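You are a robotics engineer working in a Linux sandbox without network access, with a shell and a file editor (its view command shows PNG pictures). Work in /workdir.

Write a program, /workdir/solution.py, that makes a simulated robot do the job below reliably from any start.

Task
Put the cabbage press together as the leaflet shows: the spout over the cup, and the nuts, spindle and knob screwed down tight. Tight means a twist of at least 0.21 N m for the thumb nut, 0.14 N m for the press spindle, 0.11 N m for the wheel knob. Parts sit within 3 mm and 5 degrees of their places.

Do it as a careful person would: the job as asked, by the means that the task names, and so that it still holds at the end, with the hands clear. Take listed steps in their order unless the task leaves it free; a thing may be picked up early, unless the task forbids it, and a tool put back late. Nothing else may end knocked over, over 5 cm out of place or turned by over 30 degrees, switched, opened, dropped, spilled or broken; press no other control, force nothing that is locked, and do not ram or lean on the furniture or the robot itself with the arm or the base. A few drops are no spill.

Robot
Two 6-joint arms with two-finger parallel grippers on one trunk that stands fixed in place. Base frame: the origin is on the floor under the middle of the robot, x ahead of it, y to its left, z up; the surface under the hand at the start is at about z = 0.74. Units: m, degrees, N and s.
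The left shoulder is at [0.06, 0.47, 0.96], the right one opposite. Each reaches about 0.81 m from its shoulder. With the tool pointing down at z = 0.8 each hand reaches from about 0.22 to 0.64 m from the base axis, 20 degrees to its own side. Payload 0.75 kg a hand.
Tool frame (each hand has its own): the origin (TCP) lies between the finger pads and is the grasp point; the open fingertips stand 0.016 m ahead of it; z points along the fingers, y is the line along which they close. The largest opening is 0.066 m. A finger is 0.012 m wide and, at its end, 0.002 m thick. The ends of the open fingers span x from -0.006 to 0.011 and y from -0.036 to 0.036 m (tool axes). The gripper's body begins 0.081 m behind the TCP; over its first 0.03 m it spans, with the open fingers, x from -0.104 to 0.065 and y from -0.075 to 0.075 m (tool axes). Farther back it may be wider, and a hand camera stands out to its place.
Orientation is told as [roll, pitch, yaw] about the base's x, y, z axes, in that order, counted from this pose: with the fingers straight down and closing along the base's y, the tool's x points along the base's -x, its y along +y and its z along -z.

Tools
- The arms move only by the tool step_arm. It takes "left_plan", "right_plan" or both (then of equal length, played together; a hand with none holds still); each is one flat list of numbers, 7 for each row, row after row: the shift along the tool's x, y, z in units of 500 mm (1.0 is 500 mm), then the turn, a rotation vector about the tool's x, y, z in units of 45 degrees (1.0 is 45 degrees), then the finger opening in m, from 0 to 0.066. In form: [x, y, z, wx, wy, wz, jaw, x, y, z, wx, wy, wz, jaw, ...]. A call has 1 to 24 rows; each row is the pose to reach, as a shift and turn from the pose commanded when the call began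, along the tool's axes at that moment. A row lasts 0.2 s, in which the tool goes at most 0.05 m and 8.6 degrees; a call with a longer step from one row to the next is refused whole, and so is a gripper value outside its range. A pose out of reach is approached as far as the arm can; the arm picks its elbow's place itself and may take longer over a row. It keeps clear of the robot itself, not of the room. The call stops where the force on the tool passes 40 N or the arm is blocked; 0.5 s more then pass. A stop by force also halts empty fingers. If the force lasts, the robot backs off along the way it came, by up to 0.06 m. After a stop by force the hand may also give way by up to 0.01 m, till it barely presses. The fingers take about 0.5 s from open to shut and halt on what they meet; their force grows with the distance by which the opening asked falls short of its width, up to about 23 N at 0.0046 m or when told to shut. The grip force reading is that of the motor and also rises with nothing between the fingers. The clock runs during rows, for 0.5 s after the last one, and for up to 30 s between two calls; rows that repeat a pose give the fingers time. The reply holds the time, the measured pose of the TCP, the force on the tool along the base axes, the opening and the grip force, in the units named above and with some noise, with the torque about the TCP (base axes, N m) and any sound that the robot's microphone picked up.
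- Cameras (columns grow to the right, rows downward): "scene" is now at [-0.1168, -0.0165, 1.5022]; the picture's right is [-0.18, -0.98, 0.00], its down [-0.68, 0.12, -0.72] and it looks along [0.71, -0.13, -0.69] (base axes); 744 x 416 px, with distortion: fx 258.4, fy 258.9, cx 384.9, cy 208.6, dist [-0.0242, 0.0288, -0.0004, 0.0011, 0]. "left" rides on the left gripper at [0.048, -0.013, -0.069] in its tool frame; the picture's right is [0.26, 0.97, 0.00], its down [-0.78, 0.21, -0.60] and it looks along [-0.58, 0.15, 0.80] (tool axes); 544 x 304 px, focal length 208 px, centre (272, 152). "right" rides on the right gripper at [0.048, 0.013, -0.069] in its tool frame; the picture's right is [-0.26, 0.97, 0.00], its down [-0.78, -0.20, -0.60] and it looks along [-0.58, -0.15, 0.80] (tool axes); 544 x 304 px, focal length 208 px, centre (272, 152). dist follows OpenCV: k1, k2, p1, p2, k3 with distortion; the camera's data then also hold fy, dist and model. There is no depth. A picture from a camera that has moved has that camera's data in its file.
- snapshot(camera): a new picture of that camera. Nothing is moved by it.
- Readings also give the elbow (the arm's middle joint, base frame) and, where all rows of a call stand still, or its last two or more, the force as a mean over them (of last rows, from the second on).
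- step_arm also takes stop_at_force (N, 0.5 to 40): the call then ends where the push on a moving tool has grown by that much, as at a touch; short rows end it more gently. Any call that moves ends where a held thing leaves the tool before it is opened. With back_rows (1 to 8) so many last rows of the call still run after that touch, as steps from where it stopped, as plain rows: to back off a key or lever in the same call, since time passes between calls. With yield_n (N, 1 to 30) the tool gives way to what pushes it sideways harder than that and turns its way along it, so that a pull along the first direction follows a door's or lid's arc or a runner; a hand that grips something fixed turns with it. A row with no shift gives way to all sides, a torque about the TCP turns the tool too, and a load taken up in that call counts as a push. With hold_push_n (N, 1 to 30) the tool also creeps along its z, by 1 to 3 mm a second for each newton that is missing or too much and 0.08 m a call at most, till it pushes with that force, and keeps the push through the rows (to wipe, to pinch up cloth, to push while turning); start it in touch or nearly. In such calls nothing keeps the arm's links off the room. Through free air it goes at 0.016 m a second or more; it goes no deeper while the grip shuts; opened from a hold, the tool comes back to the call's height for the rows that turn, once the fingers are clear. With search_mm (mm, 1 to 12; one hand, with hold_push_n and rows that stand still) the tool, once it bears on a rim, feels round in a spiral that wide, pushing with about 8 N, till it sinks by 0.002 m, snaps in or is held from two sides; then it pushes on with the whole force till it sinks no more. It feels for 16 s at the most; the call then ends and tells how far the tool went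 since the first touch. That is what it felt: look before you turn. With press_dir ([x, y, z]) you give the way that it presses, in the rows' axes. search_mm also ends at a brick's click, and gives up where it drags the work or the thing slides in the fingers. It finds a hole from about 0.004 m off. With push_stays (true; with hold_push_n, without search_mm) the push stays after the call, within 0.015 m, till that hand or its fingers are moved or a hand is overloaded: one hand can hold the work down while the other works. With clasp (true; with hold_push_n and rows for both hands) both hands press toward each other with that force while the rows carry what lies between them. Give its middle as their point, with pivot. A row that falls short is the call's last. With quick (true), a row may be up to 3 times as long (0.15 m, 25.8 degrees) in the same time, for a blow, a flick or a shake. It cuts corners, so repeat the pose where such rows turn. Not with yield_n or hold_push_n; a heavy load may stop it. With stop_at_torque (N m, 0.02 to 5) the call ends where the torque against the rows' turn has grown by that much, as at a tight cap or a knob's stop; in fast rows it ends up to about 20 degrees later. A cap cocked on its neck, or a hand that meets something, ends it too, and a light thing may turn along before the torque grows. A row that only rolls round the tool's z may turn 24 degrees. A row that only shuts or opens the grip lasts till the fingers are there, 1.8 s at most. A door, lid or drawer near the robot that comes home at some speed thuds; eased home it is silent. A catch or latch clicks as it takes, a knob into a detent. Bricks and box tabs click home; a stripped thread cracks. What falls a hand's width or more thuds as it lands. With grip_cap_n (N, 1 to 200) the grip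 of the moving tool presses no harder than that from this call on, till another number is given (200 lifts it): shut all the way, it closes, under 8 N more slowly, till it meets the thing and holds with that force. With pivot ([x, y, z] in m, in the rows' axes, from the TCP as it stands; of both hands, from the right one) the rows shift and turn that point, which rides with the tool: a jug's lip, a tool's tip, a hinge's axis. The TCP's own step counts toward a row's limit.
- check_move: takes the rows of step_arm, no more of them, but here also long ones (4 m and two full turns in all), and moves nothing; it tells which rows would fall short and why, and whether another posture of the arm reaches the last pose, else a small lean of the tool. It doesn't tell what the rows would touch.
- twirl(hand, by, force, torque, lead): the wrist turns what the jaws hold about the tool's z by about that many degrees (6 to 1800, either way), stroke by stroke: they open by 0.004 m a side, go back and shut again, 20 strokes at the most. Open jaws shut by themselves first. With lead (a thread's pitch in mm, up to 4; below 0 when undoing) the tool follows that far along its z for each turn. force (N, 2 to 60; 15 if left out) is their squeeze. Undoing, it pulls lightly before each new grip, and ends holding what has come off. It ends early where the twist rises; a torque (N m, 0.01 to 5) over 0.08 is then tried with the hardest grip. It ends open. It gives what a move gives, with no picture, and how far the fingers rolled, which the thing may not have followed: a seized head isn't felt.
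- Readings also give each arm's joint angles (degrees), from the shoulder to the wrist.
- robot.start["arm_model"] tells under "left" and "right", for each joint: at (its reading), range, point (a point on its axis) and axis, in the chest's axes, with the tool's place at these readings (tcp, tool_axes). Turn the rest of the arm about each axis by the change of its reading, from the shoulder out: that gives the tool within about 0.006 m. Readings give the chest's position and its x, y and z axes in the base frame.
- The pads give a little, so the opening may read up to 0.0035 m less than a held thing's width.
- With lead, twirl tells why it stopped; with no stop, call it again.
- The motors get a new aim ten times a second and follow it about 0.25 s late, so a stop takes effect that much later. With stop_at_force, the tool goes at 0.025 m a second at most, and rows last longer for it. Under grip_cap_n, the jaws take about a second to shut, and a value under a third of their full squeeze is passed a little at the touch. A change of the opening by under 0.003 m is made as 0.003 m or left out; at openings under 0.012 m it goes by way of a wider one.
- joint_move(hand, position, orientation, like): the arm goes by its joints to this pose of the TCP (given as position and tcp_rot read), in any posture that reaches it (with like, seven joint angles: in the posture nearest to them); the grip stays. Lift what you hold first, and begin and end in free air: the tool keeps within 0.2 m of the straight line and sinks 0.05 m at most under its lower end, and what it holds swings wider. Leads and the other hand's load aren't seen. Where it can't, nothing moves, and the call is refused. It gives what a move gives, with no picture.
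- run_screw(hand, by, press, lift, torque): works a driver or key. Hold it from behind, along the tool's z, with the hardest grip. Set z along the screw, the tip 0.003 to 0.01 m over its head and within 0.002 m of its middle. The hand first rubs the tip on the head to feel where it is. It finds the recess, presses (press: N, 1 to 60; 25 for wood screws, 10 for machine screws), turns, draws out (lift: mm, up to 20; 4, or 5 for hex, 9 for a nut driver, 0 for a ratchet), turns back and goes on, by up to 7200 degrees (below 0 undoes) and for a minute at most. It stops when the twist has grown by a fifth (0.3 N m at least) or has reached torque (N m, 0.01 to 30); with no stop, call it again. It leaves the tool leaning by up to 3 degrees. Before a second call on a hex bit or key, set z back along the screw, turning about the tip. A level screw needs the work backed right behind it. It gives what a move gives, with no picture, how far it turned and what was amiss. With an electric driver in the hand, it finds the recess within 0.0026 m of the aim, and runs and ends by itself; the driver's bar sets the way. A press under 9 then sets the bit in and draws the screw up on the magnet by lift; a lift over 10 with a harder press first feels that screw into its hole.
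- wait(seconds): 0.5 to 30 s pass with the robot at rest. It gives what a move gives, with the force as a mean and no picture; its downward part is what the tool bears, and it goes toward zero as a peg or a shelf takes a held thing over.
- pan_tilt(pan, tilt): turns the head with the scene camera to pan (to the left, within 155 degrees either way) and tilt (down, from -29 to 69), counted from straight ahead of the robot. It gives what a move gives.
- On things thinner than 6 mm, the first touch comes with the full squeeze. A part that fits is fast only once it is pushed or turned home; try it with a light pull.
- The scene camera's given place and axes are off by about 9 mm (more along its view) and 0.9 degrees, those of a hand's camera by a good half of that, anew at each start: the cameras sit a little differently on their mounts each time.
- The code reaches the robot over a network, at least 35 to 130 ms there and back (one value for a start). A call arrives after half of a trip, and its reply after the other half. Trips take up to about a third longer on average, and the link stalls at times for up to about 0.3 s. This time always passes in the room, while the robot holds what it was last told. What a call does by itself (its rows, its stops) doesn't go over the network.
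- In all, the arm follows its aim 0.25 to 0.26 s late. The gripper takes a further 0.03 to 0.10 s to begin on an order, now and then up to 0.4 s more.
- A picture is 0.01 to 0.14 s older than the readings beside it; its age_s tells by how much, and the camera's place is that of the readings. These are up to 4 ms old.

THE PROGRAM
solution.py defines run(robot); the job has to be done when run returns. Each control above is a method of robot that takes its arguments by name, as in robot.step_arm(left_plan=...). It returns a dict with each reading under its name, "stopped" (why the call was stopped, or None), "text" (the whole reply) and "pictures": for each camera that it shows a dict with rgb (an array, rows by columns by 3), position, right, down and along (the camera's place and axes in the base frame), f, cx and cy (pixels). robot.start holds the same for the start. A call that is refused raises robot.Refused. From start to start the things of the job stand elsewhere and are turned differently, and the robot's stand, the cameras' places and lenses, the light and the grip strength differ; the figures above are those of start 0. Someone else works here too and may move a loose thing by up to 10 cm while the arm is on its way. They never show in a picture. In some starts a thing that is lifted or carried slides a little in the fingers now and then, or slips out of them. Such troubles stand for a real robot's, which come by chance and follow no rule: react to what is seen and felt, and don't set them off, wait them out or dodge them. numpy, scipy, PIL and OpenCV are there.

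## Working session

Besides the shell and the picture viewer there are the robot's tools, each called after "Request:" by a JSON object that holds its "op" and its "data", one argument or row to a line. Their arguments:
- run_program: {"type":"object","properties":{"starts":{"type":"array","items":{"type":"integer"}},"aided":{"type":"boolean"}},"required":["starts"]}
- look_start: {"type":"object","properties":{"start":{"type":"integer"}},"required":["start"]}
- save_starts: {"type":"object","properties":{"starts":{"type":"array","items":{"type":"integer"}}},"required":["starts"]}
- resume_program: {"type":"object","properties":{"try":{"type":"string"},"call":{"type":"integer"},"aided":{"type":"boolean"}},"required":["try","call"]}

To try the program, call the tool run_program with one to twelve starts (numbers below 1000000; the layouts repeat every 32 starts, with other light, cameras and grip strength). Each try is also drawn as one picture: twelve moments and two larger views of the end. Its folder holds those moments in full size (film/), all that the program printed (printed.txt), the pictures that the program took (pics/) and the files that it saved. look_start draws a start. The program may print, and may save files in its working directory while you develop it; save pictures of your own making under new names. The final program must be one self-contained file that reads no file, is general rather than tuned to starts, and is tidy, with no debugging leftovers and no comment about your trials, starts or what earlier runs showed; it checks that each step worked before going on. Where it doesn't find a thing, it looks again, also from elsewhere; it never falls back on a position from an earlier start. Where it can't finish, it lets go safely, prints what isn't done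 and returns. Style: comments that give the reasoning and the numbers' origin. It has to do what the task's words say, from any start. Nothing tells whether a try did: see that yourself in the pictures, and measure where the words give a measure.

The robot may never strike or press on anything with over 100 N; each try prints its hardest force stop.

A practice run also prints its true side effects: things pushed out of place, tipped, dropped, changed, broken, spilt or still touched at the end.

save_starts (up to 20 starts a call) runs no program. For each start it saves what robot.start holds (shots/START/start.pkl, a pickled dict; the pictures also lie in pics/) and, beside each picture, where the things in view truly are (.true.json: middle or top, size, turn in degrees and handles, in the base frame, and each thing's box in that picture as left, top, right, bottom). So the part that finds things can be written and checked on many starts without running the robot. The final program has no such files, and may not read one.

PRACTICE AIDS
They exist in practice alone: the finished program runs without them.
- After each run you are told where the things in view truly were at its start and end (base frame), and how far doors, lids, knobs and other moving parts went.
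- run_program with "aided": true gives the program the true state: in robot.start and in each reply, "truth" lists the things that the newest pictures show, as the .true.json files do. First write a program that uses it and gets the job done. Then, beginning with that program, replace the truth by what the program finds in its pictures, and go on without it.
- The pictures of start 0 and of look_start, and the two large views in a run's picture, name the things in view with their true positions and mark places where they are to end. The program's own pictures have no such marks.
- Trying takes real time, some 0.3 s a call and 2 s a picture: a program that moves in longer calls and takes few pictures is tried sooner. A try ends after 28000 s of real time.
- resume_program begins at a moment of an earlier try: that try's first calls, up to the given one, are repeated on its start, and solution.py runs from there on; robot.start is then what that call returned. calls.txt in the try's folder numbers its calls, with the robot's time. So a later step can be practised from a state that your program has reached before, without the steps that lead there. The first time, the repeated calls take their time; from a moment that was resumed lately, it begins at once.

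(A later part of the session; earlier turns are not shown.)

View /workdir/v/a.png

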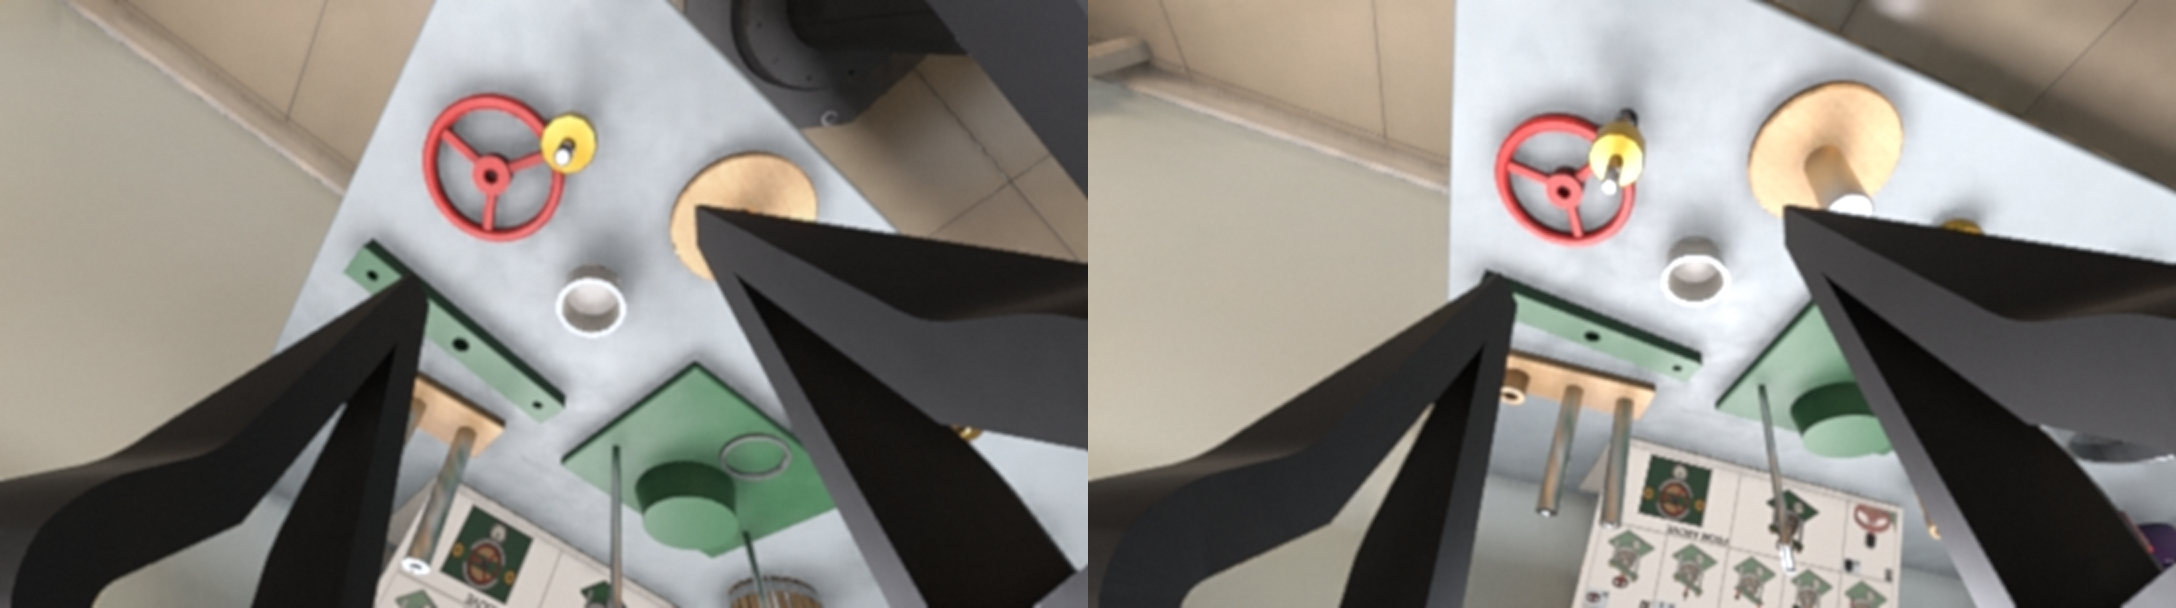

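```bash
cd /workdir/src; cat a_geometry.py d_shapes.py
```

```text
from collections import namedtuple
from itertools import islice

import cv2
import numpy as np
from scipy.ndimage import map_coordinates
from scipy.optimize import linprog
from scipy.spatial import cKDTree
from scipy.spatial.transform import Rotation

# ----------------------------------------------------------------------------
# Geometry. Lengths are in m, a pose is a 4 x 4 matrix in the robot's base frame.
# ----------------------------------------------------------------------------

MM = 0.001
DEG = np.pi / 180
EX, EY, EZ = np.eye(3)
TABLE = 0.74                             # height of the work surface, from the task


def unit(v):
    return v / (np.linalg.norm(v, axis=-1, keepdims=True) + 1e-12)


def size(v):
    return float(np.linalg.norm(v))


def wrap(angle):
    return (angle + np.pi) % (2 * np.pi) - np.pi


def turn(vector):
    """The rotation matrix of a rotation vector."""
    return cv2.Rodrigues(np.asarray(vector, float))[0]


def turn_of(matrix):
    return Rotation.from_matrix(matrix[:3, :3]).as_rotvec()


def pose(place=(0, 0, 0), axes=np.eye(3)):
    T = np.zeros(np.broadcast_shapes(np.shape(place)[:-1], np.shape(axes)[:-2]) + (4, 4))
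    T[..., :3, :3], T[..., :3, 3], T[..., 3, 3] = axes, place, 1
    return T


def inverse(T):
    return pose(-T[:3, :3].T @ T[:3, 3], T[:3, :3].T)


def carry(T, points):
    return np.asarray(points) @ T[:3, :3].T + T[:3, 3]


def nudged(T, step):
    """T shifted by step[:3] and turned by step[3:] about its own origin, in outer axes."""
    return pose(T[:3, 3] + step[:3], turn(step[3:]) @ T[:3, :3])


def shifted(T, shift):
    return pose(T[..., :3, 3] + shift, T[..., :3, :3])


def step_between(A, B):
    """The step for which nudged(A, step) is B."""
    return np.r_[B[:3, 3] - A[:3, 3], turn_of(B[:3, :3] @ A[:3, :3].T)]


def passed_on(A, B):
    """The matrix that turns a nudge of pose A into that of pose B, which is fixed to it."""
    M = np.eye(6)
    M[:3, 3:] = np.cross(np.eye(3), B[:3, 3] - A[:3, 3]).T
    return M


def both(R):
    """The matrix that turns both halves of a nudge into other axes."""
    return np.kron(np.eye(2), R)


def doubt(shift, tilt):
    """The covariance of a nudge, from its deviations in mm and degrees."""
    return np.diag(np.r_[np.ones(3) * shift * MM, np.ones(3) * tilt * DEG] ** 2)


def standing(x, y, yaw=0.0, z=TABLE):
    return pose((x, y, z), turn(yaw * EZ))


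def yaw_of(T):
    return np.arctan2(T[1, 0], T[0, 0])


def lean_of(T):
    return np.arccos(np.clip(T[2, 2], -1, 1))


def slab(start, way, low, high):
    """The stretch of each ray that lies between two parallel planes."""
    way = np.where(np.abs(way) < 1e-9, 1e-9, way)
    a, b = (low - start) / way, (high - start) / way
    return np.minimum(a, b), np.maximum(a, b)


class Round:
    """A cylinder, cone or tube about its z axis; the measures are given in mm.

    edges names the outlines that show well in pictures: t top rim, b bottom rim, u the same unless
    it is seen from above, i and j top and bottom rim of the bore, s the two flanks.
    """

    def __init__(self, stuff, radius, z0, z1, edges='tbs', bore=0, top=None, at=(0, 0), axes=np.eye(3)):
        self.stuff, self.edges = stuff, edges
        self.r0, self.r1, self.bore = radius * MM, (top or radius) * MM, bore * MM
        self.z0, self.z1 = z0 * MM, z1 * MM
        self.frame = pose(np.r_[at, 0, 0][:3] * MM, axes)

    def outline(self, eye, spacing):
        """Points on the edges and flanks as seen from eye, each with its tangent."""
        rims = dict(t=(self.r1, self.z1), b=(self.r0, self.z0), i=(self.bore, self.z1), j=(self.bore, self.z0))
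        for kind in self.edges.replace('u', 'b' * int(unit(eye)[2] < 0.35)):
            if kind in rims:
                r, z = rims[kind]
                a = np.linspace(0, 2 * np.pi, int(np.clip(2 * np.pi * r / spacing, 12, 90)), endpoint=False)
                yield np.c_[r * np.cos(a), r * np.sin(a), z + 0 * a], np.c_[-np.sin(a), np.cos(a), 0 * a]
                continue
            slope = (self.r1 - self.r0) / (self.z1 - self.z0)
            ratio = (self.r0 + slope * (eye[2] - self.z0)) / (size(eye[:2]) + 1e-9)
            if abs(ratio) < 1:
                n = int(np.clip((self.z1 - self.z0) / spacing, 3, 40))
                z = self.z0 + (np.arange(n) + 0.5) / n * (self.z1 - self.z0)
                for a in np.arctan2(eye[1], eye[0]) + np.array([1, -1]) * np.arccos(ratio):
                    out = np.array([np.cos(a), np.sin(a), 0])
                    yield (np.outer(self.r0 + slope * (z - self.z0), out) + np.outer(z, EZ),
                           np.tile(unit(slope * out + EZ), (n, 1)))

    def cast(self, eye, rays):
        """How far each ray goes till it meets the solid, and the number of the face met."""
        def within(r, slope):
            r_eye, r_way = r + slope * (eye[2] - self.z0), slope * rays[:, 2]
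            a = np.maximum(rays[:, 0] ** 2 + rays[:, 1] ** 2 - r_way ** 2, 1e-9)
            b = rays[:, :2] @ eye[:2] - r_eye * r_way
            d = b * b - a * (eye[:2] @ eye[:2] - r_eye ** 2)
            root = np.sqrt(np.abs(d))
            return np.where(d > 0, (-b - root) / a, np.inf), np.where(d > 0, (-b + root) / a, -np.inf)

        near, far = slab(eye[2], rays[:, 2], self.z0, self.z1)
        enter, leave = within(self.r0, (self.r1 - self.r0) / (self.z1 - self.z0))
        face, near, far = (enter > near).astype(int), np.maximum(near, enter), np.minimum(far, leave)
        if self.bore:
            enter, leave = within(self.bore, 0)
            hollow = (near > enter) & (near < leave)
            face, near = np.where(hollow, 2, face), np.where(hollow, leave, near)
        return np.where((near < far) & (near > 0), near, np.inf), face

    def distance(self, points):
        r = np.hypot(points[..., 0], points[..., 1])
        across = np.maximum(r - max(self.r0, self.r1), self.bore - r if self.bore else -1)
        along = np.maximum(self.z0 - points[..., 2], points[..., 2] - self.z1)
        return np.hypot(np.maximum(across, 0), np.maximum(along, 0)) + np.minimum(np.maximum(across, along), 0)


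class Block:
    """A box, given in mm; edges as for Round, with s for the upright ones."""

    def __init__(self, stuff, xs, ys, zs, edges='tbs', axes=np.eye(3)):
        self.stuff, self.edges, self.frame = stuff, edges, pose(axes=axes)
        self.low, self.high = np.array([xs, ys, zs]).T * MM

    def outline(self, eye, spacing):
        (x0, y0, z0), (x1, y1, z1) = self.low, self.high
        ring = [(x0, y0), (x1, y0), (x1, y1), (x0, y1)]
        for a, b in zip(ring, ring[1:] + ring[:1]):
            lines = dict(t=((*a, z1), (*b, z1)), b=((*a, z0), (*b, z0)), s=((*a, z0), (*a, z1)))
            for p, q in (np.array(lines[kind]) for kind in self.edges):
                n = int(np.clip(size(q - p) / spacing, 2, 40))
                yield p + np.outer((np.arange(n) + 1) / (n + 1), q - p), np.tile(unit(q - p), (n, 1))

    def cast(self, eye, rays):
        near, far = slab(eye, rays, self.low, self.high)
        face, near, far = near.argmax(1), near.max(1), far.min(1)
        return np.where((near < far) & (near > 0), near, np.inf), face

    def distance(self, points):
        out = np.maximum(self.low - points, points - self.high)
        return np.linalg.norm(np.maximum(out, 0), axis=-1) + np.minimum(out.max(-1), 0)


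class Wedge:
    """The solid between two level rectangles, each given as (x0, x1, y0, y1, z) in mm."""

    def __init__(self, stuff, foot, tip, edges=True):
        self.stuff, self.frame = stuff, np.eye(4)
        foot, tip = (np.array([(x0, y0, z), (x1, y0, z), (x1, y1, z), (x0, y1, z)]) * MM
                     for x0, x1, y0, y1, z in (foot, tip))
        self.lines = [*zip(foot, tip), *zip(tip, np.roll(tip, 1, 0))] if edges else []
        self.normals = np.vstack([unit(np.cross(np.roll(foot, -1, 0) - foot, tip - foot)), -EZ, EZ])
        self.levels = (self.normals * np.vstack([foot, foot[0], tip[0]])).sum(1)
        self.corners = foot, tip

    def outline(self, eye, spacing):
        for p, q in self.lines:
            n = int(np.clip(size(q - p) / spacing, 1, 25))
            yield p + np.outer((np.arange(n) + 1) / (n + 1), q - p), np.tile(unit(q - p), (n, 1))

    def cast(self, eye, rays):
        closing = rays @ self.normals.T
        way = (self.levels - self.normals @ eye) / np.where(np.abs(closing) < 1e-9, 1e-9, closing)
        enter, far = np.where(closing < 0, way, -np.inf), np.where(closing >= 0, way, np.inf).min(1)
        near = enter.max(1)
        return np.where((near < far) & (near > 0), near, np.inf), enter.argmax(1)

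    def distance(self, points):
        return (points @ self.normals.T - self.levels).max(-1)
from rec import S, note, note_call, note_picture, note_fit, note_aim, note_survey, checkpoint, truth_of  #dev
from b_chain import *
from c_pictures import *

# ----------------------------------------------------------------------------
# Shapes, in mm, as measured in close-up pictures. A part's origin is the middle of its
# foot, with z up as it sits in the press.
# ----------------------------------------------------------------------------

ROD_Y, RING_X = 85, -78                  # from the pedestal's axis, with x away from the robot
ALONG_X = about(1, np.pi / 2)
SHAPES = dict(
    base=[Block('green', (-111.5, 59.3), (-104.4, 104.4), (3, 12.4)),
          Round('green', 45.3, 12.4, 45.6, top=40),
          Round('steel', 27.3, 12.4, 17.9, 'ti', bore=24.1, at=(RING_X, 0)),
          *[Round('steel', 3.6, 12.4, 152, 's', at=(0, y)) for y in (-ROD_Y, ROD_Y)],
          *[Round('steel', 3.3, 152, 167, 'ts', at=(0, y)) for y in (-ROD_Y, ROD_Y)]],
    cup=[Round('white', 22.5, 0.5, 26, 'tisu', bore=20.1, top=23.7), Round('white', 20.1, 0, 3, '')],
    pan=[Round('steel', 60, 3, 30, 'tis', bore=57.4), Round('steel', 57.4, 0, 8, ''),
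         Round('steel', 42.4, 8, 13.3, 't'), Round('steel', 4, 60, 79, 'ts', at=(0, 0, 8), axes=ALONG_X)],
    basket=[Round('wood', 48.3, 1, 62, 'tijs', bore=43.6)],
    plunger=[Round('wood', 42.1, 1, 8.7), Round('steel', 10.3, 8.7, 65, 'ts')],
    sleeve=[Round('steel', 9.9, 0, 121, 'tbis', bore=4.6)],
    beam=[Block('green', (-103, 103), (-15.9, 15.9), (0.5, 16)),
          *[Round('hole', r, 15.9, 16.05, 't', at=(x, 0)) for x, r in ((-ROD_Y, 3.9), (0, 6.3), (ROD_Y, 3.9))]],
    nut=[Round('brass', 14.6, 4.9, 15, 'tbsi', bore=4.5), Round('brass', 9, 0, 4.9, 'ujs', bore=4.5)],
    spindle=[Round('steel', 6.6, 0.5, 40, 'bs'), Round('brass', 13.6, 40, 55), Round('steel', 3.4, 55, 81.5, 'ts')],
    wheel=[Round('red', 45.8, 2.6, 10.1, 'tbijs', bore=37.8), Round('red', 11.9, 0, 14, 'ti', bore=4.2),
           *[Round('red', 3.2, 12, 38, 's', at=(0, 0, 6.5), axes=about(2, a * DEG) @ ALONG_X) for a in (0, 120, 240)]],
    knob=[Round('black', 12.6, 0.5, 17.9), Round('black', 12.6, 17.9, 23, 'ts', top=7.9)],
    board=[Block('wood', (-84.7, 84.7), (-29.6, 29.6), (0, 11.3)), Round('wood', 14, 11.3, 36, 'ti', bore=7.1, at=(55, 0))],
    leaflet=[Block('paper', (0, 1), (-210, 210), (0, 305), axes=about(1, 30 * DEG))])


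DETAIL = dict(board=1, pan=3, wheel=2, beam=1)       # from this solid on, a shape tells what its outline cannot: socket, spout, spokes, holes
BY_WALL = ('pan', 'basket', 'wheel')       # too wide for the fingers, so held by the wall or rim
ON_SIDE = dict(spindle=83, sleeve=90, nut=90, knob=90, cup=87)           # the lean in degrees at which these can lie
SQUAT = dict(nut=(0, 180), knob=(0,), cup=(0, 180))                      # and those at which these can stand, as far as pictures tell


def kind_of(name):
    return name.split()[0]


def finger(side):
    """One finger of the shut gripper: its tapered end, whose edges show well, and its root."""
    def level(x0, x1, inner, outer, z):
        return (x0, x1, *sorted((side * inner, side * outer)), z)
    return [Wedge('finger', level(-15.4, 16.6, 3.8, 19.9, -25), level(-1.35, 8.95, 0, 0.1, 15.5)),
            Wedge('finger', level(-27, 35, 6, 25, -58), level(-16, 19, 3.8, 21, -25), edges=False),
            Wedge('finger', level(-22, 28, 6, 26, -81), level(-27, 35, 6, 25, -58), edges=False)]


FINGERS = {side: finger(side) for side in (1, -1)}
RAIL = Block('black', (-25, 25), (-75, 75), (-102, -81), '')
MOTOR = Block('black', (-28, 28), (-32, 32), (-165, -102), '')
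CAMERA = Block('black', (25, 65), (-28, 28), (-98, -66), '')
BRACKET = Block('black', (-104, -25), (-24, 24), (-150, -81), '')
WRIST, LOWER_ARM, UPPER = Round('black', 38, -30, 60, ''), Round('black', 38, -300, 0, ''), Round('black', 45, 0, 300, '')
PLATFORM = Block('black', (-300, 175), (-700, 700), (740, 835), '')      # what the arms stand on, from the table's height up


def finger_balls():
    """Balls that fill the +y finger, with its pad; a row is x, y, z and radius."""
    zs = (-75, -58, -40, -25, -14, -5, 2, 7, 11, 14.5)
    low, high = np.interp(zs, (-58, -25, 0, 16), (-27, -16, -7, -6)), np.interp(zs, (-58, -25, 16), (35, 19, 9.5))
    inner, outer = np.interp(zs, (-58, -25, -5), (6, 3.8, 0)), np.interp(zs, (-58, -25, 16), (26, 20.5, 2))
    return np.array([(x, (a + b) / 2, z, (b - a) / 2) for z, x0, x1, a, b in zip(zs, low, high, inner, outer)
                     for x in np.linspace(x0 + (b - a) / 2, x1 - (b - a) / 2, 4)]) * MM


def block_balls(block, radius):
    grid = [np.linspace(a + 0.7 * radius, b - 0.7 * radius, max(round((b - a) / (1.5 * radius)), 1))
            for a, b in zip(block.low, block.high)]
    return np.array([(x, y, z, radius) for x in grid[0] for y in grid[1] for z in grid[2]])


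def skin_balls(kind, pitch=11 * MM):
    """Balls that cover a part's surface."""
    grid = np.stack(np.meshgrid(*[np.arange(-20, 26) * pitch] * 3), -1).reshape(-1, 3)
    off = np.min([solid.distance(carry(inverse(solid.frame), grid)) for solid in SHAPES[kind]], 0)
    near = np.abs(off) < 0.5 * pitch
    return np.c_[grid[near], np.maximum(1 * MM - off[near], 0)]


FINGER_BALLS = finger_balls()
BODY_BALLS = np.vstack([block_balls(RAIL, 17 * MM), block_balls(MOTOR, 24 * MM),
                        block_balls(CAMERA, 16 * MM), block_balls(BRACKET, 19 * MM)])
SKIN = {kind: skin_balls(kind) for kind in SHAPES}
# The middle and radius of a ball round each part.
MIDDLE = {kind: (balls[:, :3].min(0) + balls[:, :3].max(0)) / 2 for kind, balls in SKIN.items()}
BOUND = {kind: np.linalg.norm(balls[:, :3] - MIDDLE[kind], axis=1).max() + 8 * MM for kind, balls in SKIN.items()}


def middle_of(name, T):
    return carry(T, MIDDLE[kind_of(name)])


def lying(kind, lean, yaw=0):
    """The pose of a round part that rests on the table at that lean and yaw, in degrees, with its middle over the origin."""
    axes = about(2, yaw * DEG) @ about(1, lean * DEG)
    lowest = min(z * axes[2, 2] - r * abs(axes[2, 0]) for s in SHAPES[kind] for z, r in ((s.z0, s.r0), (s.z1, s.r1)))
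    return pose((TABLE - lowest) * EZ - axes @ MIDDLE[kind] * [1, 1, 0], axes)


def end_for_end(T, height):
    """A part's pose turned over about the point of its axis at that height."""
    return T @ pose(2 * height * EZ, about(0, np.pi))
```

```bash
cd /workdir/src; cat e_world.py f_sight.py i_eyes.py
```

```text
from d_shapes import *

# ----------------------------------------------------------------------------
# What is known: one Kalman filter over the arms' errors, the cameras' mounts and the parts.
# ----------------------------------------------------------------------------

# The tool lies some mm and some degrees off its reading; nearly all of that is a fixed
# offset of each joint. The rest, the slop, changes over about a hand's breadth of travel.
SLOP, SLOP_TRAVEL = doubt(0.6, 0.2), 0.15
MODEL_ERROR = doubt(0.15, 0.25)          # no picture places a part better than its shape is known
Guess = namedtuple('Guess', 'cov step', defaults=[np.zeros((6, 6)), np.zeros(6)])        # of how a part has moved unseen


class World:
    """A tree of frames. Each has a pose in its parent's frame and six rows of the covariance."""

    def __init__(self, start):
        self.poses, self.parents, self.rows, self.cov = {}, {}, {}, np.zeros((0, 0))
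        self.joints, self.offsets, self.slop, self.opening = {}, {}, {}, {}
        self.lost, self.random = set(), np.random.default_rng(0)       # lost: parts whose place is not known
        self.rivals = {}                 # other ways in which a part may lie: (pose in its frame, by how many edges that fits better)
        for hand in HANDS:
            tool = read_pose(start, hand)
            self.joints[hand], self.offsets[hand], self.slop[hand] = joints_for(hand, tool)[0], np.zeros(6), np.zeros(6)
            back = np.linalg.inv(jacobian(hand, np.array([0, 20, 70, 0, 90, 0]) * DEG))
            self.reserve(hand + ' offsets', back @ doubt(4, 3) @ back.T + np.eye(6) * (0.4 * DEG) ** 2)
            self.reserve(hand, SLOP)
            self.add(hand + ' camera', inverse(tool) @ Picture(start['pictures'][hand]).told, doubt(4.5, 0.5), hand)
        self.update(start)

    def reserve(self, name, cov):
        if name not in self.rows:
            self.rows[name] = slice(len(self.cov), len(self.cov) + 6)
            self.cov = np.pad(self.cov, (0, 6))
        rows = self.rows[name]
        self.cov[rows], self.cov[:, rows] = 0, 0
        self.cov[rows, rows] = cov

    def add(self, name, T, cov, parent=None):
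        self.reserve(name, cov)
        self.poses[name], self.parents[name], self.rivals[name] = T, parent, []

    def forget(self, name):
        self.poses.pop(name, None)
        self.lost.discard(name)

    def swap(self, one, other):
        for table in (self.poses, self.parents, self.rows, self.rivals):
            table[one], table[other] = table[other], table[one]

    def update(self, reading):
        """Follow the arms' readings."""
        for hand in HANDS:
            tool, rows = read_pose(reading, hand), self.rows[hand]
            step = step_between(tool_at(hand, self.joints[hand]), tool)
            kept = np.exp(-(size(step[:3]) + 0.1 * size(step[3:])) / SLOP_TRAVEL)
            self.slop[hand] *= kept
            self.cov[rows] *= kept
            self.cov[:, rows] *= kept
            self.cov[rows, rows] += (1 - kept ** 2) * SLOP
            self.joints[hand], self.opening[hand] = joints_for(hand, tool)[0], reading[hand + '_gripper_width']

    def posture(self, hand):
        return self.joints[hand] + self.offsets[hand]

    def at(self, name):
        """The best guess of a frame's true pose."""
        if name in HANDS:
            return nudged(tool_at(name, self.posture(name)), self.slop[name])
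        return np.eye(4) if name is None else self.at(self.parents[name]) @ self.poses[name]

    def leverage(self, name):
        """How a frame is nudged by each of the filter's unknowns."""
        J = np.zeros((6, len(self.cov)))
        if name in HANDS:
            J[:, self.rows[name + ' offsets']], J[:, self.rows[name]] = jacobian(name, self.posture(name)), np.eye(6)
        elif name is not None:
            above = self.at(self.parents[name])
            J = passed_on(above, self.at(name)) @ self.leverage(self.parents[name])
            J[:, self.rows[name]] += both(above[:3, :3])
        return J

    def relative(self, name, other):
        """The same, as seen from another frame."""
        return self.leverage(name) - passed_on(self.at(other), self.at(name)) @ self.leverage(other)

    def spread(self, name, other=None):
        J = self.relative(name, other)
        return J @ self.cov @ J.T

    def attach(self, name, parent):
        """From now on the part rides with that parent."""
        change = np.eye(len(self.cov))
        change[self.rows[name]] = both(self.at(parent)[:3, :3].T) @ self.relative(name, parent)
        self.cov = change @ self.cov @ change.T
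        self.poses[name], self.parents[name], self.rivals[name] = inverse(self.at(parent)) @ self.at(name), parent, []

    def drop(self, name):
        self.attach(name, None)
        self.lost.add(name)

    def loosen(self, name, cov, step=np.zeros(6)):
        """The part has moved by about that step; both are in the base frame's axes."""
        inner = both(self.at(self.parents[name])[:3, :3].T)
        self.cov[self.rows[name], self.rows[name]] += inner @ cov @ inner.T
        self.poses[name] = nudged(self.poses[name], inner @ step)

    def recast(self, name, T):
        """Take a loose part to lie at pose T instead; its rivals stay where they are."""
        before = self.at(name)
        self.loosen(name, doubt(1.5, 2), step_between(before, T))
        self.rivals[name] = [(inverse(T) @ before @ S, lead) for S, lead in self.rivals[name]]

    def suspect(self, name):
        """A part that has fallen or may have rolled looks much the same in other poses: note them as its rivals."""
        T, kind, ways = self.at(name), kind_of(name), []
        if kind == 'spindle' and lean_of(T) > 20 * DEG:
            ways = [end_for_end(T, (SHAPES[kind][1].z0 + SHAPES[kind][1].z1) / 2)]       # about its collar
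        elif kind in SQUAT:
            shift = middle_of(name, T) - middle_of(name, lying(kind, lean_of(T) / DEG))
            ways = [lying(kind, lean) for lean in SQUAT[kind]] + [lying(kind, ON_SIDE[kind], yaw) for yaw in range(0, 360, 30)]
            ways = [shifted(way, shift) for way in ways if way[:3, 2] @ T[:3, 2] < np.cos(20 * DEG)]
        self.rivals[name] = [(inverse(T) @ way, 0.0) for way in ways]

    def absorb(self, J, weight, pull):
        """Take in a measurement of J @ unknowns, given by its weight matrix and weighted value."""
        gain = self.cov @ J.T @ np.linalg.inv(np.eye(len(J)) + weight @ J @ self.cov @ J.T)
        change = gain @ pull
        self.cov -= gain @ weight @ J @ self.cov
        self.cov = (self.cov + self.cov.T) / 2
        for hand in HANDS:
            self.offsets[hand] += change[self.rows[hand + ' offsets']]
            self.slop[hand] += change[self.rows[hand]]
        for name, T in self.poses.items():
            self.poses[name] = nudged(T, change[self.rows[name]])

    def assume(self, name, other, T, ways, deviations):
        """Contact tells that the part lies at pose T, seen from other, along the given nudges."""
        ways, weight = np.atleast_2d(ways), np.diag(np.asarray(deviations, float) ** -2)
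        self.absorb(ways @ self.relative(name, other), weight, weight @ ways @ step_between(self.at(name), T))

    def play(self, name, shift, tilt):
        """The covariance of a held part's slide in the fingers; the deviations are in the tool's axes."""
        pads = self.at(self.parents[name]) @ pose(0.008 * EZ)
        M = passed_on(pads, self.at(name)) @ both(pads[:3, :3])
        return M @ doubt(np.array(shift), np.array(tilt)) @ M.T

    def guesses(self, name):
        """How a part may have moved unseen: a held one slides down or swings, a standing one is pushed or rolls."""
        if self.parents[name] in HANDS:
            swing = 6 if kind_of(name) in BY_WALL else 0.5
            cov = self.play(name, (3, 0.5, 3), (swing, 6, swing / 2)) + doubt(3 * EZ, 0)
            return [Guess(cov, -drop * MM * np.eye(6)[2]) for drop in (0, 12, 24)]
        askew = lean_of(self.at(name)) > 3 * DEG
        return [Guess(doubt(np.array([5, 5, 2 if askew else 0.3]), np.array([4, 4, 6] if askew else [0.2, 0.2, 4])))]

    def parts(self):
        return [name for name in self.poses if kind_of(name) in SHAPES and not {name, self.parents[name]} & self.lost]

    def held(self, hand):
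        return next((name for name in self.parts() if self.parents[name] == hand), None)

    def solids(self, name, T=None):
        """(solid, pose) pairs of a part, or of a hand's fingers."""
        T = self.at(name) if T is None else T
        if name in HANDS:
            return [(solid, T @ pose(side * EY * self.opening[name] / 2)) for side in FINGERS for solid in FINGERS[side]]
        return [(solid, T @ solid.frame) for solid in SHAPES[kind_of(name)]]

    def scenery(self, eye, name):
        """All else that may hide a thing or lie behind it."""
        pairs = [pair for other in [*self.parts(), *HANDS] if other != name for pair in self.solids(other)]
        for hand in HANDS:
            if self.parents[eye] != hand:
                upper, _, rolled, bent, tool = links(hand, self.posture(hand))
                pairs += [(UPPER, upper @ pose(axes=about(1, np.arctan2(*UPPER_ARM[::2])))), (LOWER_ARM, rolled),
                          (WRIST, bent), *[(block, tool) for block in (RAIL, MOTOR, CAMERA, BRACKET)]]
        return pairs + [(PLATFORM, np.eye(4))]
from e_world import *

# ----------------------------------------------------------------------------
# Fitting a known part to a picture.
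# ----------------------------------------------------------------------------

GOOD_FIT = 0.36                          # a fit counts from this share of matched edges on


class Fit:
    """A part's shape fitted to one picture, starting from where the filter expects it and a guess."""

    def __init__(self, world, eye, picture, name, guess=Guess()):
        self.world, self.eye, self.picture, self.name, self.guess = world, eye, picture, name, guess
        self.camera, self.expected = world.at(eye), nudged(world.at(name), guess.step)
        self.prior = world.spread(name, eye) + MODEL_ERROR + guess.cov
        self.shape, self.others = world.solids(name, np.eye(4)), world.scenery(eye, name)
        self.step, self.quality, self.count = np.zeros(6), 0.0, 0

    def edges(self, spacing):
        T = nudged(self.expected, self.step)
        edges = Edges(self.picture, self.camera, [(solid, T @ P) for solid, P in self.shape], self.others, spacing)
        return edges, edges.motion(self.camera, T[:3, 3])

    def run(self):
        prior, self.step = self.prior, np.zeros(6)
        for _ in range(3):
            edges, motion = self.edges(6)
            if len(edges) < 10:
                return self
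            across = np.einsum('ei,eij->ej', edges.normal, motion)
            blur = np.sqrt(np.mean(np.einsum('ei,ij,ej->e', across, prior, across)))
            if blur < 1.6:
                break
            self.step += sweep(edges, motion, prior, self.world.random)
            prior = prior * min(0.1, (3 / blur) ** 2)
        return self.refine(self.step)

    def refine(self, step):
        """Draw the edges from that step onto the nearest ones of the picture."""
        self.step = step
        for spreads in ((2.5, 2.0), (1.5, 1.2, 1.0)):
            edges, motion = self.edges(3)
            if len(edges) < 15:
                return self
            across, built = np.einsum('ei,eij->ej', edges.normal, motion), self.step.copy()
            base = edges.at
            for spread in spreads:
                edges.at = base + motion @ (self.step - built)
                off, sure = edges.measure(spread)
                weight = sure / (1 + (off / (0.6 * spread)) ** 2) ** 2
                self.weight = across.T @ (across * weight[:, None]) / 0.8 ** 2
                self.pull = across.T @ (weight * off) / 0.8 ** 2 + self.weight @ self.step
                self.step = self.prior @ np.linalg.solve(np.eye(6) + self.weight @ self.prior, self.pull)
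        self.shown, self.matched = edges, sure * np.exp(-off ** 2 / 2)
        self.quality, self.count = float(self.matched.sum() / edges.clear.sum()), len(edges)
        if self.name == 'beam' and (edges.owners > 0).sum() > 12:          # its long edges match wherever it lies along them
            self.quality = min(self.quality, 0.25 + self.detail())
        self.surprise = float(self.step @ np.linalg.solve(self.prior, self.step))  #dev
        return self

    def result(self):
        return nudged(self.expected, self.step)

    def holds(self):
        return self.quality > GOOD_FIT

    def fails(self):
        """Whether the part should show, and does not."""
        return self.count > 0 and not self.holds()

    def detail(self):
        """The quality for the shape's details alone."""
        mine = self.shown.owners >= DETAIL.get(kind_of(self.name), 0)
        return self.matched[mine].sum() / max(self.shown.clear[mine].sum(), 8)

    def crosswise(self):
        """The quality in the direction in which it is worst; a long part's flanks match any straight band, but not its ends."""
        facing = (self.shown.normal @ about(2, np.arange(0, 180, 15) * DEG)[:, :2, 0].T) ** 4
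        return np.min(self.matched @ facing / np.maximum(self.shown.clear @ facing, 5))

    def worth(self):
        """How well the fit tells the part from what only looks like it."""
        return min(self.quality, 0.2 + self.detail(), 0.25 + self.crosswise()) if self.count else 0

    def evidence(self):
        """The matched edges, less those that would have matched by chance."""
        if not self.count:
            return 0
        return self.matched.sum() - 0.35 * self.shown.clear.sum() + (self.glitter() if self.name == 'spindle' else 0)

    def glitter(self):
        """The same for the area of thin steel shanks, which are full of edges where the table is plain."""
        own, at = [(solid, self.result() @ P) for solid, P in self.shape], self.shown.at
        pixels = np.stack(np.meshgrid(*[np.arange(a, b, 1.5) for a, b in zip(at.min(0), at.max(0) + 0.1)]), -1).reshape(-1, 2)
        which = first_hits(own + self.others, self.camera[:3, 3], self.picture.rays(pixels) @ self.camera[:3, :3].T)[1]
        x, y = np.rint(pixels[np.isin(which, [k for k, (solid, _) in enumerate(own) if solid.stuff == 'steel'])]).astype(int).T
        return (np.tanh(np.linalg.norm(self.picture.slopes(1)[y, x][:, 2::3], axis=1) / 0.15) - 0.6).sum() / 4

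    def colours(self):
        return self.shown.colours(self.shown.at)

    def absorb(self):
        if self.guess.cov.any():
            self.world.loosen(self.name, *self.guess)
        damp = np.linalg.inv(np.eye(6) + self.weight @ MODEL_ERROR)
        self.world.absorb(self.world.relative(self.name, self.eye), damp @ self.weight, damp @ self.pull)
from h_arms import *

# ----------------------------------------------------------------------------
# Looking.
# ----------------------------------------------------------------------------


def white_balance(rgb):
    """Gains that make the table grey; it is the commonest bright colour."""
    colours = rgb[::2, ::2].reshape(-1, 3) / 255
    light = colours.mean(1)
    bright = colours[(light > np.percentile(light, 55)) & (light < 0.96)]
    off = np.linalg.norm(tint_of(bright) - np.median(tint_of(bright), 0), axis=1)
    table = np.median(bright[off <= np.median(off)], 0)
    return table.mean() / table


class Eyes:
    def __init__(self, arms):
        self.arms, self.world, self.balance = arms, arms.world, {}

    def picture(self, camera):
        reply = self.arms.robot.snapshot(camera=camera)
        shot = reply['pictures'][camera]
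        note_picture(self.world, camera, reply)  #dev
        if camera not in self.balance:
            self.balance[camera] = white_balance(shot['rgb'])
        return Picture(shot, self.balance[camera])

    def weigh(self, camera, picture, name):
        """Fit a part's rivals, too, and go over to the pose that the pictures so far favour."""
        world, T = self.world, self.world.at(name)
        if not world.rivals[name]:
            return
        ways, fits = [(np.eye(4), 0.0)] + world.rivals[name], []
        for way in (T @ S for S, _ in ways):
            swing = passed_on(pose(middle_of(name, way)), way)
            slack = doubt(np.array([2.5, 2.5, 1]), np.array([5, 5, 5] if name == 'spindle' else [1, 1, 8]))
            fits.append(Fit(world, camera + ' camera', picture, name, Guess(swing @ slack @ swing.T, step_between(T, way))).run())
        if all(fit.count for fit in fits):
            scores = np.array([lead + fit.evidence() for (_, lead), fit in zip(ways, fits)])
            best = scores.argmax()
            note('        WAYS', name, [(round(lean_of(f.result()) / DEG), round(float(f.quality), 2), round(float(s - scores[best]))) for f, s in zip(fits, scores)], 'SWITCH' * int(best > 0))  #dev
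            world.rivals[name] = [(ways[k][0], scores[k] - scores[best]) for k in np.argsort(-scores)[1:] if scores[k] > scores[best] - 30]
            if best:
                world.recast(name, fits[best].result())

    def fit(self, camera, picture, name):
        """Fit one thing to a picture, and take the fit in if it is good. Its count is 0 if the thing is out of sight.

        A part may have slid in the fingers or been pushed, so other guesses are tried, too. They must fit clearly better.
        """
        world = self.world
        if camera in HANDS and name not in HANDS:
            self.weigh(camera, picture, name)
        fit = Fit(world, camera + ' camera', picture, name).run()
        if name not in HANDS and world.parents[name] != 'base' and (fit.quality < GOOD_FIT + 0.15 or world.parents[name]):
            others = [Fit(world, camera + ' camera', picture, name, guess).run() for guess in world.guesses(name)]
            wide = max(others, key=lambda other: other.quality * (other.count > 0.7 * fit.count) - 3 * size(other.guess.step))
            if wide.quality > max(1.15 * fit.quality + 0.03, GOOD_FIT) and wide.count > max(0.7 * fit.count, 30):
                note_fit(fit, False)  #dev
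                fit = wide
        note_fit(fit, fit.holds())  #dev
        if fit.holds():
            fit.absorb()
        return fit

    def look(self, camera, *names):
        """Take a picture and fit the named things; returns those that were found."""
        picture = self.picture(camera)
        return [name for name in names if self.fit(camera, picture, name).holds()]

    def look_at_press(self, camera, *names):
        """The same for the press as far as it stands, and the named things."""
        built = [name for name in self.world.parts() if self.world.parents[name] == 'base' and name not in names]
        return self.look(camera, 'base', *built[::-1], *names)

    def sees(self, hand, T, point):
        """Whether nothing but the thing at the point itself lies on the line of sight from that tool pose."""
        eye = (T @ self.world.poses[hand + ' camera'])[:3, 3]
        balls = np.c_[np.linspace(eye, point + 0.045 * unit(eye - point), 25), np.zeros(25)]
        other = arm_cloud(OTHER[hand], self.world.posture(OTHER[hand]), self.world.opening[OTHER[hand]])
        return Room(self.world, hand, other=other, floor=False).gaps(balls) > 2 * MM

    def face(self, hand, point, far, slant, heading=None):
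        """Bring a hand's camera to where it sees a point. False if there is no such place."""
        room = Room(self.world, hand, other=self.arms.cloud(OTHER[hand]))
        for T in viewpoints(self.world, hand, point, far, slant, heading)[:400]:
            if room.around(T, self.arms.jaw[hand], self.arms.load(hand)) > 0.025 and self.sees(hand, T, point):
                self.arms.travel(hand, T)
                return True
        return False
```

```bash
cd /workdir/runs/058_start184; sed -n 480,600p log.txt | grep -v "out of sight" | cut -c1-200
```

```text
LEADS [('spindle', 0.28, 0.54, 0.19), ('spindle', 0.26, 0.6, -0.02), ('spindle', 0.32, 0.37, 0.24), ('spindle', 0.29, 0.35, 0.25), ('spindle', 0.29, 0.44, 0.33), ('spindle', 0.23, 0.56, 0.35)] {'spind
travel left [0.517 0.2   0.928] spare 20.0 rows 10
      #96 t=271.6  L n=12 p=[517.3 200.7 927.7] F=[10.6, -5.1, 1.1] w=66.0/0.0   
      #97 picture left
        fit base: ok  q=0.81 n=102 sur=1 step=[ 0.4  0.8 -0.4  0.1 -0.2  0. ]
        fit basket: ok  q=0.82 n=139 sur=2 step=[ 0.3 -0.3 -0.2  0.2 -0.  -0.1]
        fit pan: ok  q=0.79 n=179 sur=2 step=[-0.2 -0.4 -0.   0.  -0.   0.1]
        fit knob: ok  q=0.86 n=25 sur=0 step=[-0.3 -0.1  0.1 -0.  -0.   0. ]
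        fit nut left: ok  q=0.83 n=42 sur=1 step=[ 0.1 -0.4  0.1 -0.   0.   0. ]
        prove spindle: q=0.53 d=0.53 c=0.14 n=41 ev=7 [0.306 0.136 0.762] -38 lean 48 x 0.45 askew 
        prove spindle: q=0.62 d=0.62 c=0.16 n=41 ev=12 [0.306 0.13  0.762] 37 lean 51 x 0.57 askew 
        prove spindle: q=0.66 d=0.66 c=0.17 n=40 ev=14 [0.307 0.134 0.764] -17 lean 52 x 0.58 askew 
        WAYS spindle [(50, 0.63, -7), (135, 0.7, 0)] SWITCH
LEADS [] set() ['spindle']
travel left [0.285 0.142 0.886] spare 4.0 rows 18
      #98 t=281.5  L n=24 p=[309.1 138.2 943.4] F=[5.3, -7.9, -0.7] w=66.0/0.1   
      #99 t=283.0  L n=4 p=[285.4 141.2 886.4] F=[1.1, -1.0, 3.3] w=66.0/0.0   
      #100 picture left
        fit base: ok  q=0.85 n=309 sur=2 step=[ 0.7  1.2  0.2  0.2 -0.1  0. ]
        fit basket: ok  q=0.73 n=38 sur=0 step=[ 0.1 -0.2 -0.3  0.1 -0.  -0. ]
        fit pan: ok  q=0.90 n=206 sur=1 step=[-0.2  0.   0.3  0.2  0.1  0.1]
        fit cup: ok  q=0.75 n=44 sur=0 step=[ 0.2  0.  -0.2 -0.1 -0.   0. ]
        fit knob: ok  q=0.93 n=19 sur=1 step=[ 0.3 -0.1 -0.5 -0.  -0.  -0. ]
        fit plunger: ok  q=0.85 n=36 sur=0 step=[-0.   0.1 -0.2 -0.   0.  -0. ]
        WAYS spindle [(134, 0.26, -13), (45, 0.34, 0)] SWITCH
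        fit spindle: ok  q=0.36 n=71 sur=1 step=[-1.2 -0.4 -1.9 -0.6 -3.   0.1]
        fit nut right: ok  q=0.81 n=53 sur=1 step=[-0.2  0.5 -0.1 -0.  -0.  -0. ]
LEADS [] set() ['spindle']
travel left [0.315 0.158 0.866] spare 20.0 rows 12
      #101 t=289.2  L n=22 p=[313.  160.2 865.1] F=[-6.6, 4.8, 0.8] w=66.0/0.1   
      #102 picture left
        fit base: ok  q=0.71 n=174 sur=5 step=[ 1.   0.2 -0.7  0.4  0.1  0.2]
        fit board: ok  q=0.82 n=38 sur=0 step=[ 0.2  0.1  0.2 -0.1  0.   0.1]
        fit cup: ok  q=0.70 n=47 sur=0 step=[ 0.1  0.  -0.2  0.  -0.   0. ]
        fit beam: ok  q=0.86 n=81 sur=0 step=[-0.   0.  -0.1 -0.   0.   0. ]
        fit plunger: ok  q=0.96 n=93 sur=1 step=[ 0.   0.1 -0.4 -0.1 -0.1 -0. ]
        WAYS spindle [(45, 0.34, 0), (138, 0.35, -37)] 
        fit spindle: NO  q=0.09 n=85 sur=0 step=[ 0.  -0.   0.2 -0.3 -0.1 -0.6]
        fit spindle: ok  q=0.44 n=87 sur=2 step=[ 4.4  2.6 -2.1 -0.9  3.4  1.9]
        fit wheel: ok  q=0.81 n=98 sur=1 step=[-0.   0.1 -0.2 -0.  -0.   0. ]
        fit nut right: ok  q=0.87 n=42 sur=0 step=[ 0.   0.1 -0.1 -0.  -0.  -0. ]
LEADS [] set() ['spindle']
travel left [0.259 0.158 0.862] spare 7.2 rows 6
      #103 t=292.3  L n=8 p=[257.5 157.1 861.1] F=[4.3, -6.4, -3.0] w=66.0/0.1   
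      #104 picture left
        fit base: ok  q=0.90 n=321 sur=2 step=[ 0.   0.4 -1.2  0.2  0.2 -0.1]
        fit board: ok  q=0.89 n=47 sur=0 step=[-0.1 -0.  -0.2  0.   0.  -0. ]
        fit cup: ok  q=0.72 n=41 sur=0 step=[-0.1  0.  -0.1  0.  -0.  -0. ]
        fit beam: ok  q=0.88 n=96 sur=0 step=[-0.  -0.   0.  -0.1  0.  -0. ]
        fit plunger: ok  q=0.95 n=93 sur=0 step=[-0.1  0.1 -0.  -0.1 -0.1  0. ]
        fit spindle: NO  q=0.23 n=88 sur=1 step=[-0.4 -0.7 -1.4 -0.2  0.1  0.2]
        fit spindle: ok  q=0.37 n=91 sur=2 step=[-3.6  0.2 -1.  -0.5 -4.4  1.5]
        fit wheel: ok  q=0.84 n=81 sur=0 step=[-0.   0.  -0.2 -0.  -0.  -0. ]
        fit nut right: ok  q=0.83 n=40 sur=0 step=[-0.1 -0.  -0.  -0.  -0.   0. ]
        fit sleeve left: ok  q=1.48 n=20 sur=0 step=[-0. -0.  0. -0.  0.  0.]
   REFUTED spindle
        prove spindle: q=0.46 d=0.46 c=0.16 n=46 ev=6 [0.299 0.02  0.764] 102 lean 64 x 0.39 askew 
        prove spindle: q=0.48 d=0.48 c=0.16 n=45 ev=6 [0.296 0.018 0.766] 78 lean 68 x 0.36 askew 
        prove spindle: q=0.53 d=0.53 c=0.18 n=41 ev=7 [0.3   0.02  0.764] 122 lean 65 x 0.42 askew 
        prove spindle: q=0.55 d=0.55 c=0.17 n=42 ev=9 [0.298 0.02  0.764] 100 lean 64 x 0.44 askew 
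        prove spindle: q=0.47 d=0.47 c=0.17 n=45 ev=7 [0.296 0.019 0.766] 79 lean 67 x 0.33 askew 
        prove spindle: q=0.57 d=0.57 c=0.18 n=44 ev=9 [0.298 0.02  0.764] 100 lean 63 x 0.45 askew 
        prove spindle: q=0.48 d=0.48 c=0.16 n=44 ev=6 [0.302 0.021 0.764] 145 lean 66 x 0.42 askew 
LEADS [('spindle', 0.26, 0.6, -0.02), ('spindle', 0.32, 0.37, 0.24), ('spindle', 0.29, 0.35, 0.25), ('spindle', 0.29, 0.44, 0.33), ('spindle', 0.23, 0.56, 0.35), ('spindle', 0.41, 0.3, -0.03), ('spind
travel left [0.5   0.025 0.942] spare 2.0 rows 16
      #105 t=304.4  L n=24 p=[456.5  35.8 928.7] F=[-7.4, 9.5, -1.0] w=66.0/0.1   
      #106 t=306.2  L n=6 p=[501.9  28.4 938.8] F=[-10.1, 10.5, -0.8] w=66.0/0.2   
      #107 picture left
        fit base: ok  q=0.76 n=241 sur=3 step=[-0.4  0.2 -0.4 -0.1 -0.3 -0.2]
        fit pan: ok  q=0.87 n=31 sur=0 step=[ 0.1  0.  -0.1 -0.   0.  -0. ]
LEADS [('spindle', 0.32, 0.37, 0.24), ('spindle', 0.29, 0.35, 0.25), ('spindle', 0.29, 0.44, 0.33), ('spindle', 0.23, 0.56, 0.35), ('spindle', 0.41, 0.3, -0.03), ('spindle', 0.37, 0.34, -0.01), ('spin
travel left [0.348 0.242 0.926] spare 10.5 rows 10
      #108 t=312.3  L n=9 p=[349.1 243.3 928.5] F=[7.1, -6.3, -1.1] w=66.0/0.1   
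      #109 picture left
        fit base: ok  q=0.79 n=152 sur=2 step=[ 1.3 -0.2  0.9 -0.1 -0.2 -0.1]
        fit basket: ok  q=0.79 n=137 sur=0 step=[ 0.  -0.1 -0.   0.1 -0.1 -0. ]
        fit pan: ok  q=0.85 n=258 sur=1 step=[-0.1 -0.2  0.1  0.1 -0.  -0.1]
```

```bash
cd /workdir/runs/058_start190; grep -n -E "SURE|REFUTED|TROUBLE|SURVEYED|LEADS" log.txt | cut -c1-260 | sed -e 's/\[(.*)\] {/.. {/' | head -80
```

```text
83:LEADS [] {'knob', 'spindle', 'board', 'sleeve left', 'nut left', 'sleeve right', 'beam', 'basket', 'pan', 'plunger', 'wheel', 'cup', 'nut right'} []
84:LEADS [] {'knob', 'spindle', 'board', 'sleeve left', 'nut left', 'sleeve right', 'beam', 'basket', 'pan', 'plunger', 'wheel', 'cup', 'nut right'} []
85:LEADS [('board', 0.25, 0.66, 0.45), ('board', 0.24, 0.68, 0.42), ('basket', 0.56, 0.64, 0.42), ('basket', 0.14, 0.58, 0.39), ('pan', 0.6, 0.35, 0.39), ('pan', 0.33, 0.32, 0.38), ('beam', 0.26, 0.48, -0.11), ('beam', 0.18, 0.48, -0.13), ('plunger', 0.41, 0.3
90:LEADS [('board', 0.24, 0.68, 0.42), ('basket', 0.56, 0.64, 0.42), ('basket', 0.14, 0.58, 0.39), ('pan', 0.6, 0.35, 0.39), ('pan', 0.33, 0.32, 0.38), ('beam', 0.26, 0.48, -0.11), ('beam', 0.18, 0.48, -0.13), ('plunger', 0.41, 0.37, -0.02), ('wheel', 0.43, 0.
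96:LEADS [('pan', 0.6, 0.35, 0.39), ('pan', 0.33, 0.32, 0.38), ('beam', 0.26, 0.48, -0.11), ('beam', 0.18, 0.48, -0.13), ('plunger', 0.41, 0.37, -0.02), ('wheel', 0.43, 0.34, -0.19), ('wheel', 0.13, 0.64, 0.58), ('cup', 0.5, 0.37, 0.23), ('cup', 0.44, 0.51, 0.
102:   SURE basket 0.86 71
103:LEADS [('pan', 0.33, 0.32, 0.38), ('beam', 0.26, 0.48, -0.11), ('beam', 0.18, 0.48, -0.13), ('plunger', 0.41, 0.37, -0.02), ('wheel', 0.43, 0.34, -0.19), ('wheel', 0.13, 0.64, 0.58), ('cup', 0.5, 0.37, 0.23), ('cup', 0.44, 0.51, 0.32), ('knob', 0.5, 0.53, 
111:LEADS [('beam', 0.26, 0.48, -0.11), ('beam', 0.18, 0.48, -0.13), ('plunger', 0.41, 0.37, -0.02), ('wheel', 0.43, 0.34, -0.19), ('wheel', 0.13, 0.64, 0.58), ('cup', 0.5, 0.37, 0.23), ('cup', 0.44, 0.51, 0.32), ('knob', 0.5, 0.53, 0.33), ('knob', 0.29, 0.4, 
122:LEADS [('plunger', 0.41, 0.37, -0.02), ('wheel', 0.43, 0.34, -0.19), ('wheel', 0.13, 0.64, 0.58), ('cup', 0.5, 0.37, 0.23), ('cup', 0.44, 0.51, 0.32), ('knob', 0.5, 0.53, 0.33), ('knob', 0.29, 0.4, 0.41), ('nut left', 0.57, 0.33, 0.14), ('nut left', 0.15, 
129:   SURE spindle 0.99 62
132:   SURE beam 0.83 103
137:LEADS .. {'knob', 'board', 'sleeve left', 'sleeve right', 'pan', 'nut right'} ['plunge
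150:LEADS .. {'board', 'sleeve left', 'sleeve right', 'pan', 'nut right'} ['plunger', 'wheel', 'cup', 'nut left', 'knob']
164:LEADS .. {'board', 'sleeve left', 'sleeve right', 'pan', 'nut right'} ['plunger', 'wheel', 'cup', 'nut left', 'knob']
175:   SURE cup 0.87 69
177:   SURE knob 0.61 30
180:LEADS .. {'board', 'sleeve left', 'sleeve right', 'pan', 'nut right'} ['plunger', 'wheel', 'nut left']
195:LEADS .. {'board', 'sleeve left', 'sleeve right', 'pan'} ['plunger', 'wheel', 'nut left', 'nut right']
209:LEADS .. {'board', 'sleeve left', 'sleeve right', 'pan'} ['plunger', 'wheel', 'nut left', 'nut right']
224:LEADS .. {'board', 'sleeve left', 'sleeve right', 'pan'} ['plunger', 'wheel', 'nut left', 'nut right']
239:LEADS .. {'board', 'sleeve left', 'sleeve right', 'pan'} ['plunger', 'wheel', 'nut left', 'nut right']
253:LEADS .. {'board', 'sleeve left', 'sleeve right', 'pan'} ['plunger', 'wheel', 'nut left', 'nut right']
267:LEADS .. {'board', 'sleeve left', 'sleeve right', 'pan'} ['plunger', 'wheel', 'nut left', 'nut right']
281:LEADS .. {'board', 'sleeve left', 'sleeve right', 'pan'} ['plunger', 'wheel', 'nut left', 'nut right']
295:LEADS .. {'board', 'sleeve left', 'sleeve right', 'pan'} ['plunger', 'wheel', 'nut left', 'nut right']
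309:LEADS .. {'board', 'sleeve left', 'sleeve right', 'pan'} ['plunger', 'wheel', 'nut left', 'nut right']
323:   SURE nut right 0.9 51
324:LEADS .. {'board', 'sleeve left', 'sleeve right', 'pan'} ['plunger', 'wheel', 'nut left']
339:LEADS .. {'board', 'sleeve left', 'sleeve right', 'pan'} ['plunger', 'wheel', 'nut left']
353:LEADS .. {'board', 'sleeve left', 'sleeve right', 'pan'} ['plunger', 'wheel', 'nut left']
367:LEADS .. {'board', 'sleeve left', 'sleeve right', 'pan'} ['plunger', 'wheel', 'nut left']
382:LEADS [] {'board', 'sleeve left', 'sleeve right'} ['plunger', 'wheel', 'nut left', 'pan']
393:   SURE plunger 0.73 129
399:LEADS .. {'board', 'sleeve left', 'sleeve right'} ['wheel', 'nut left', 'pan']
413:   SURE nut left 0.86 31
419:LEADS [] set() ['wheel', 'pan', 'board', 'sleeve left', 'sleeve right']
431:   SURE wheel 0.9 338
438:LEADS [] set() ['pan', 'board', 'sleeve left', 'sleeve right']
457:LEADS [] set() ['pan', 'board', 'sleeve left', 'sleeve right']
467:   SURE pan 0.86 273
477:LEADS [] set() ['board', 'sleeve left', 'sleeve right']
484:   SURE board 0.85 131
496:   SURE sleeve left 0.94 83
498:   SURE sleeve right 0.9 101
499:SURVEYED t 307.1 front 0.285 cpu 151
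```

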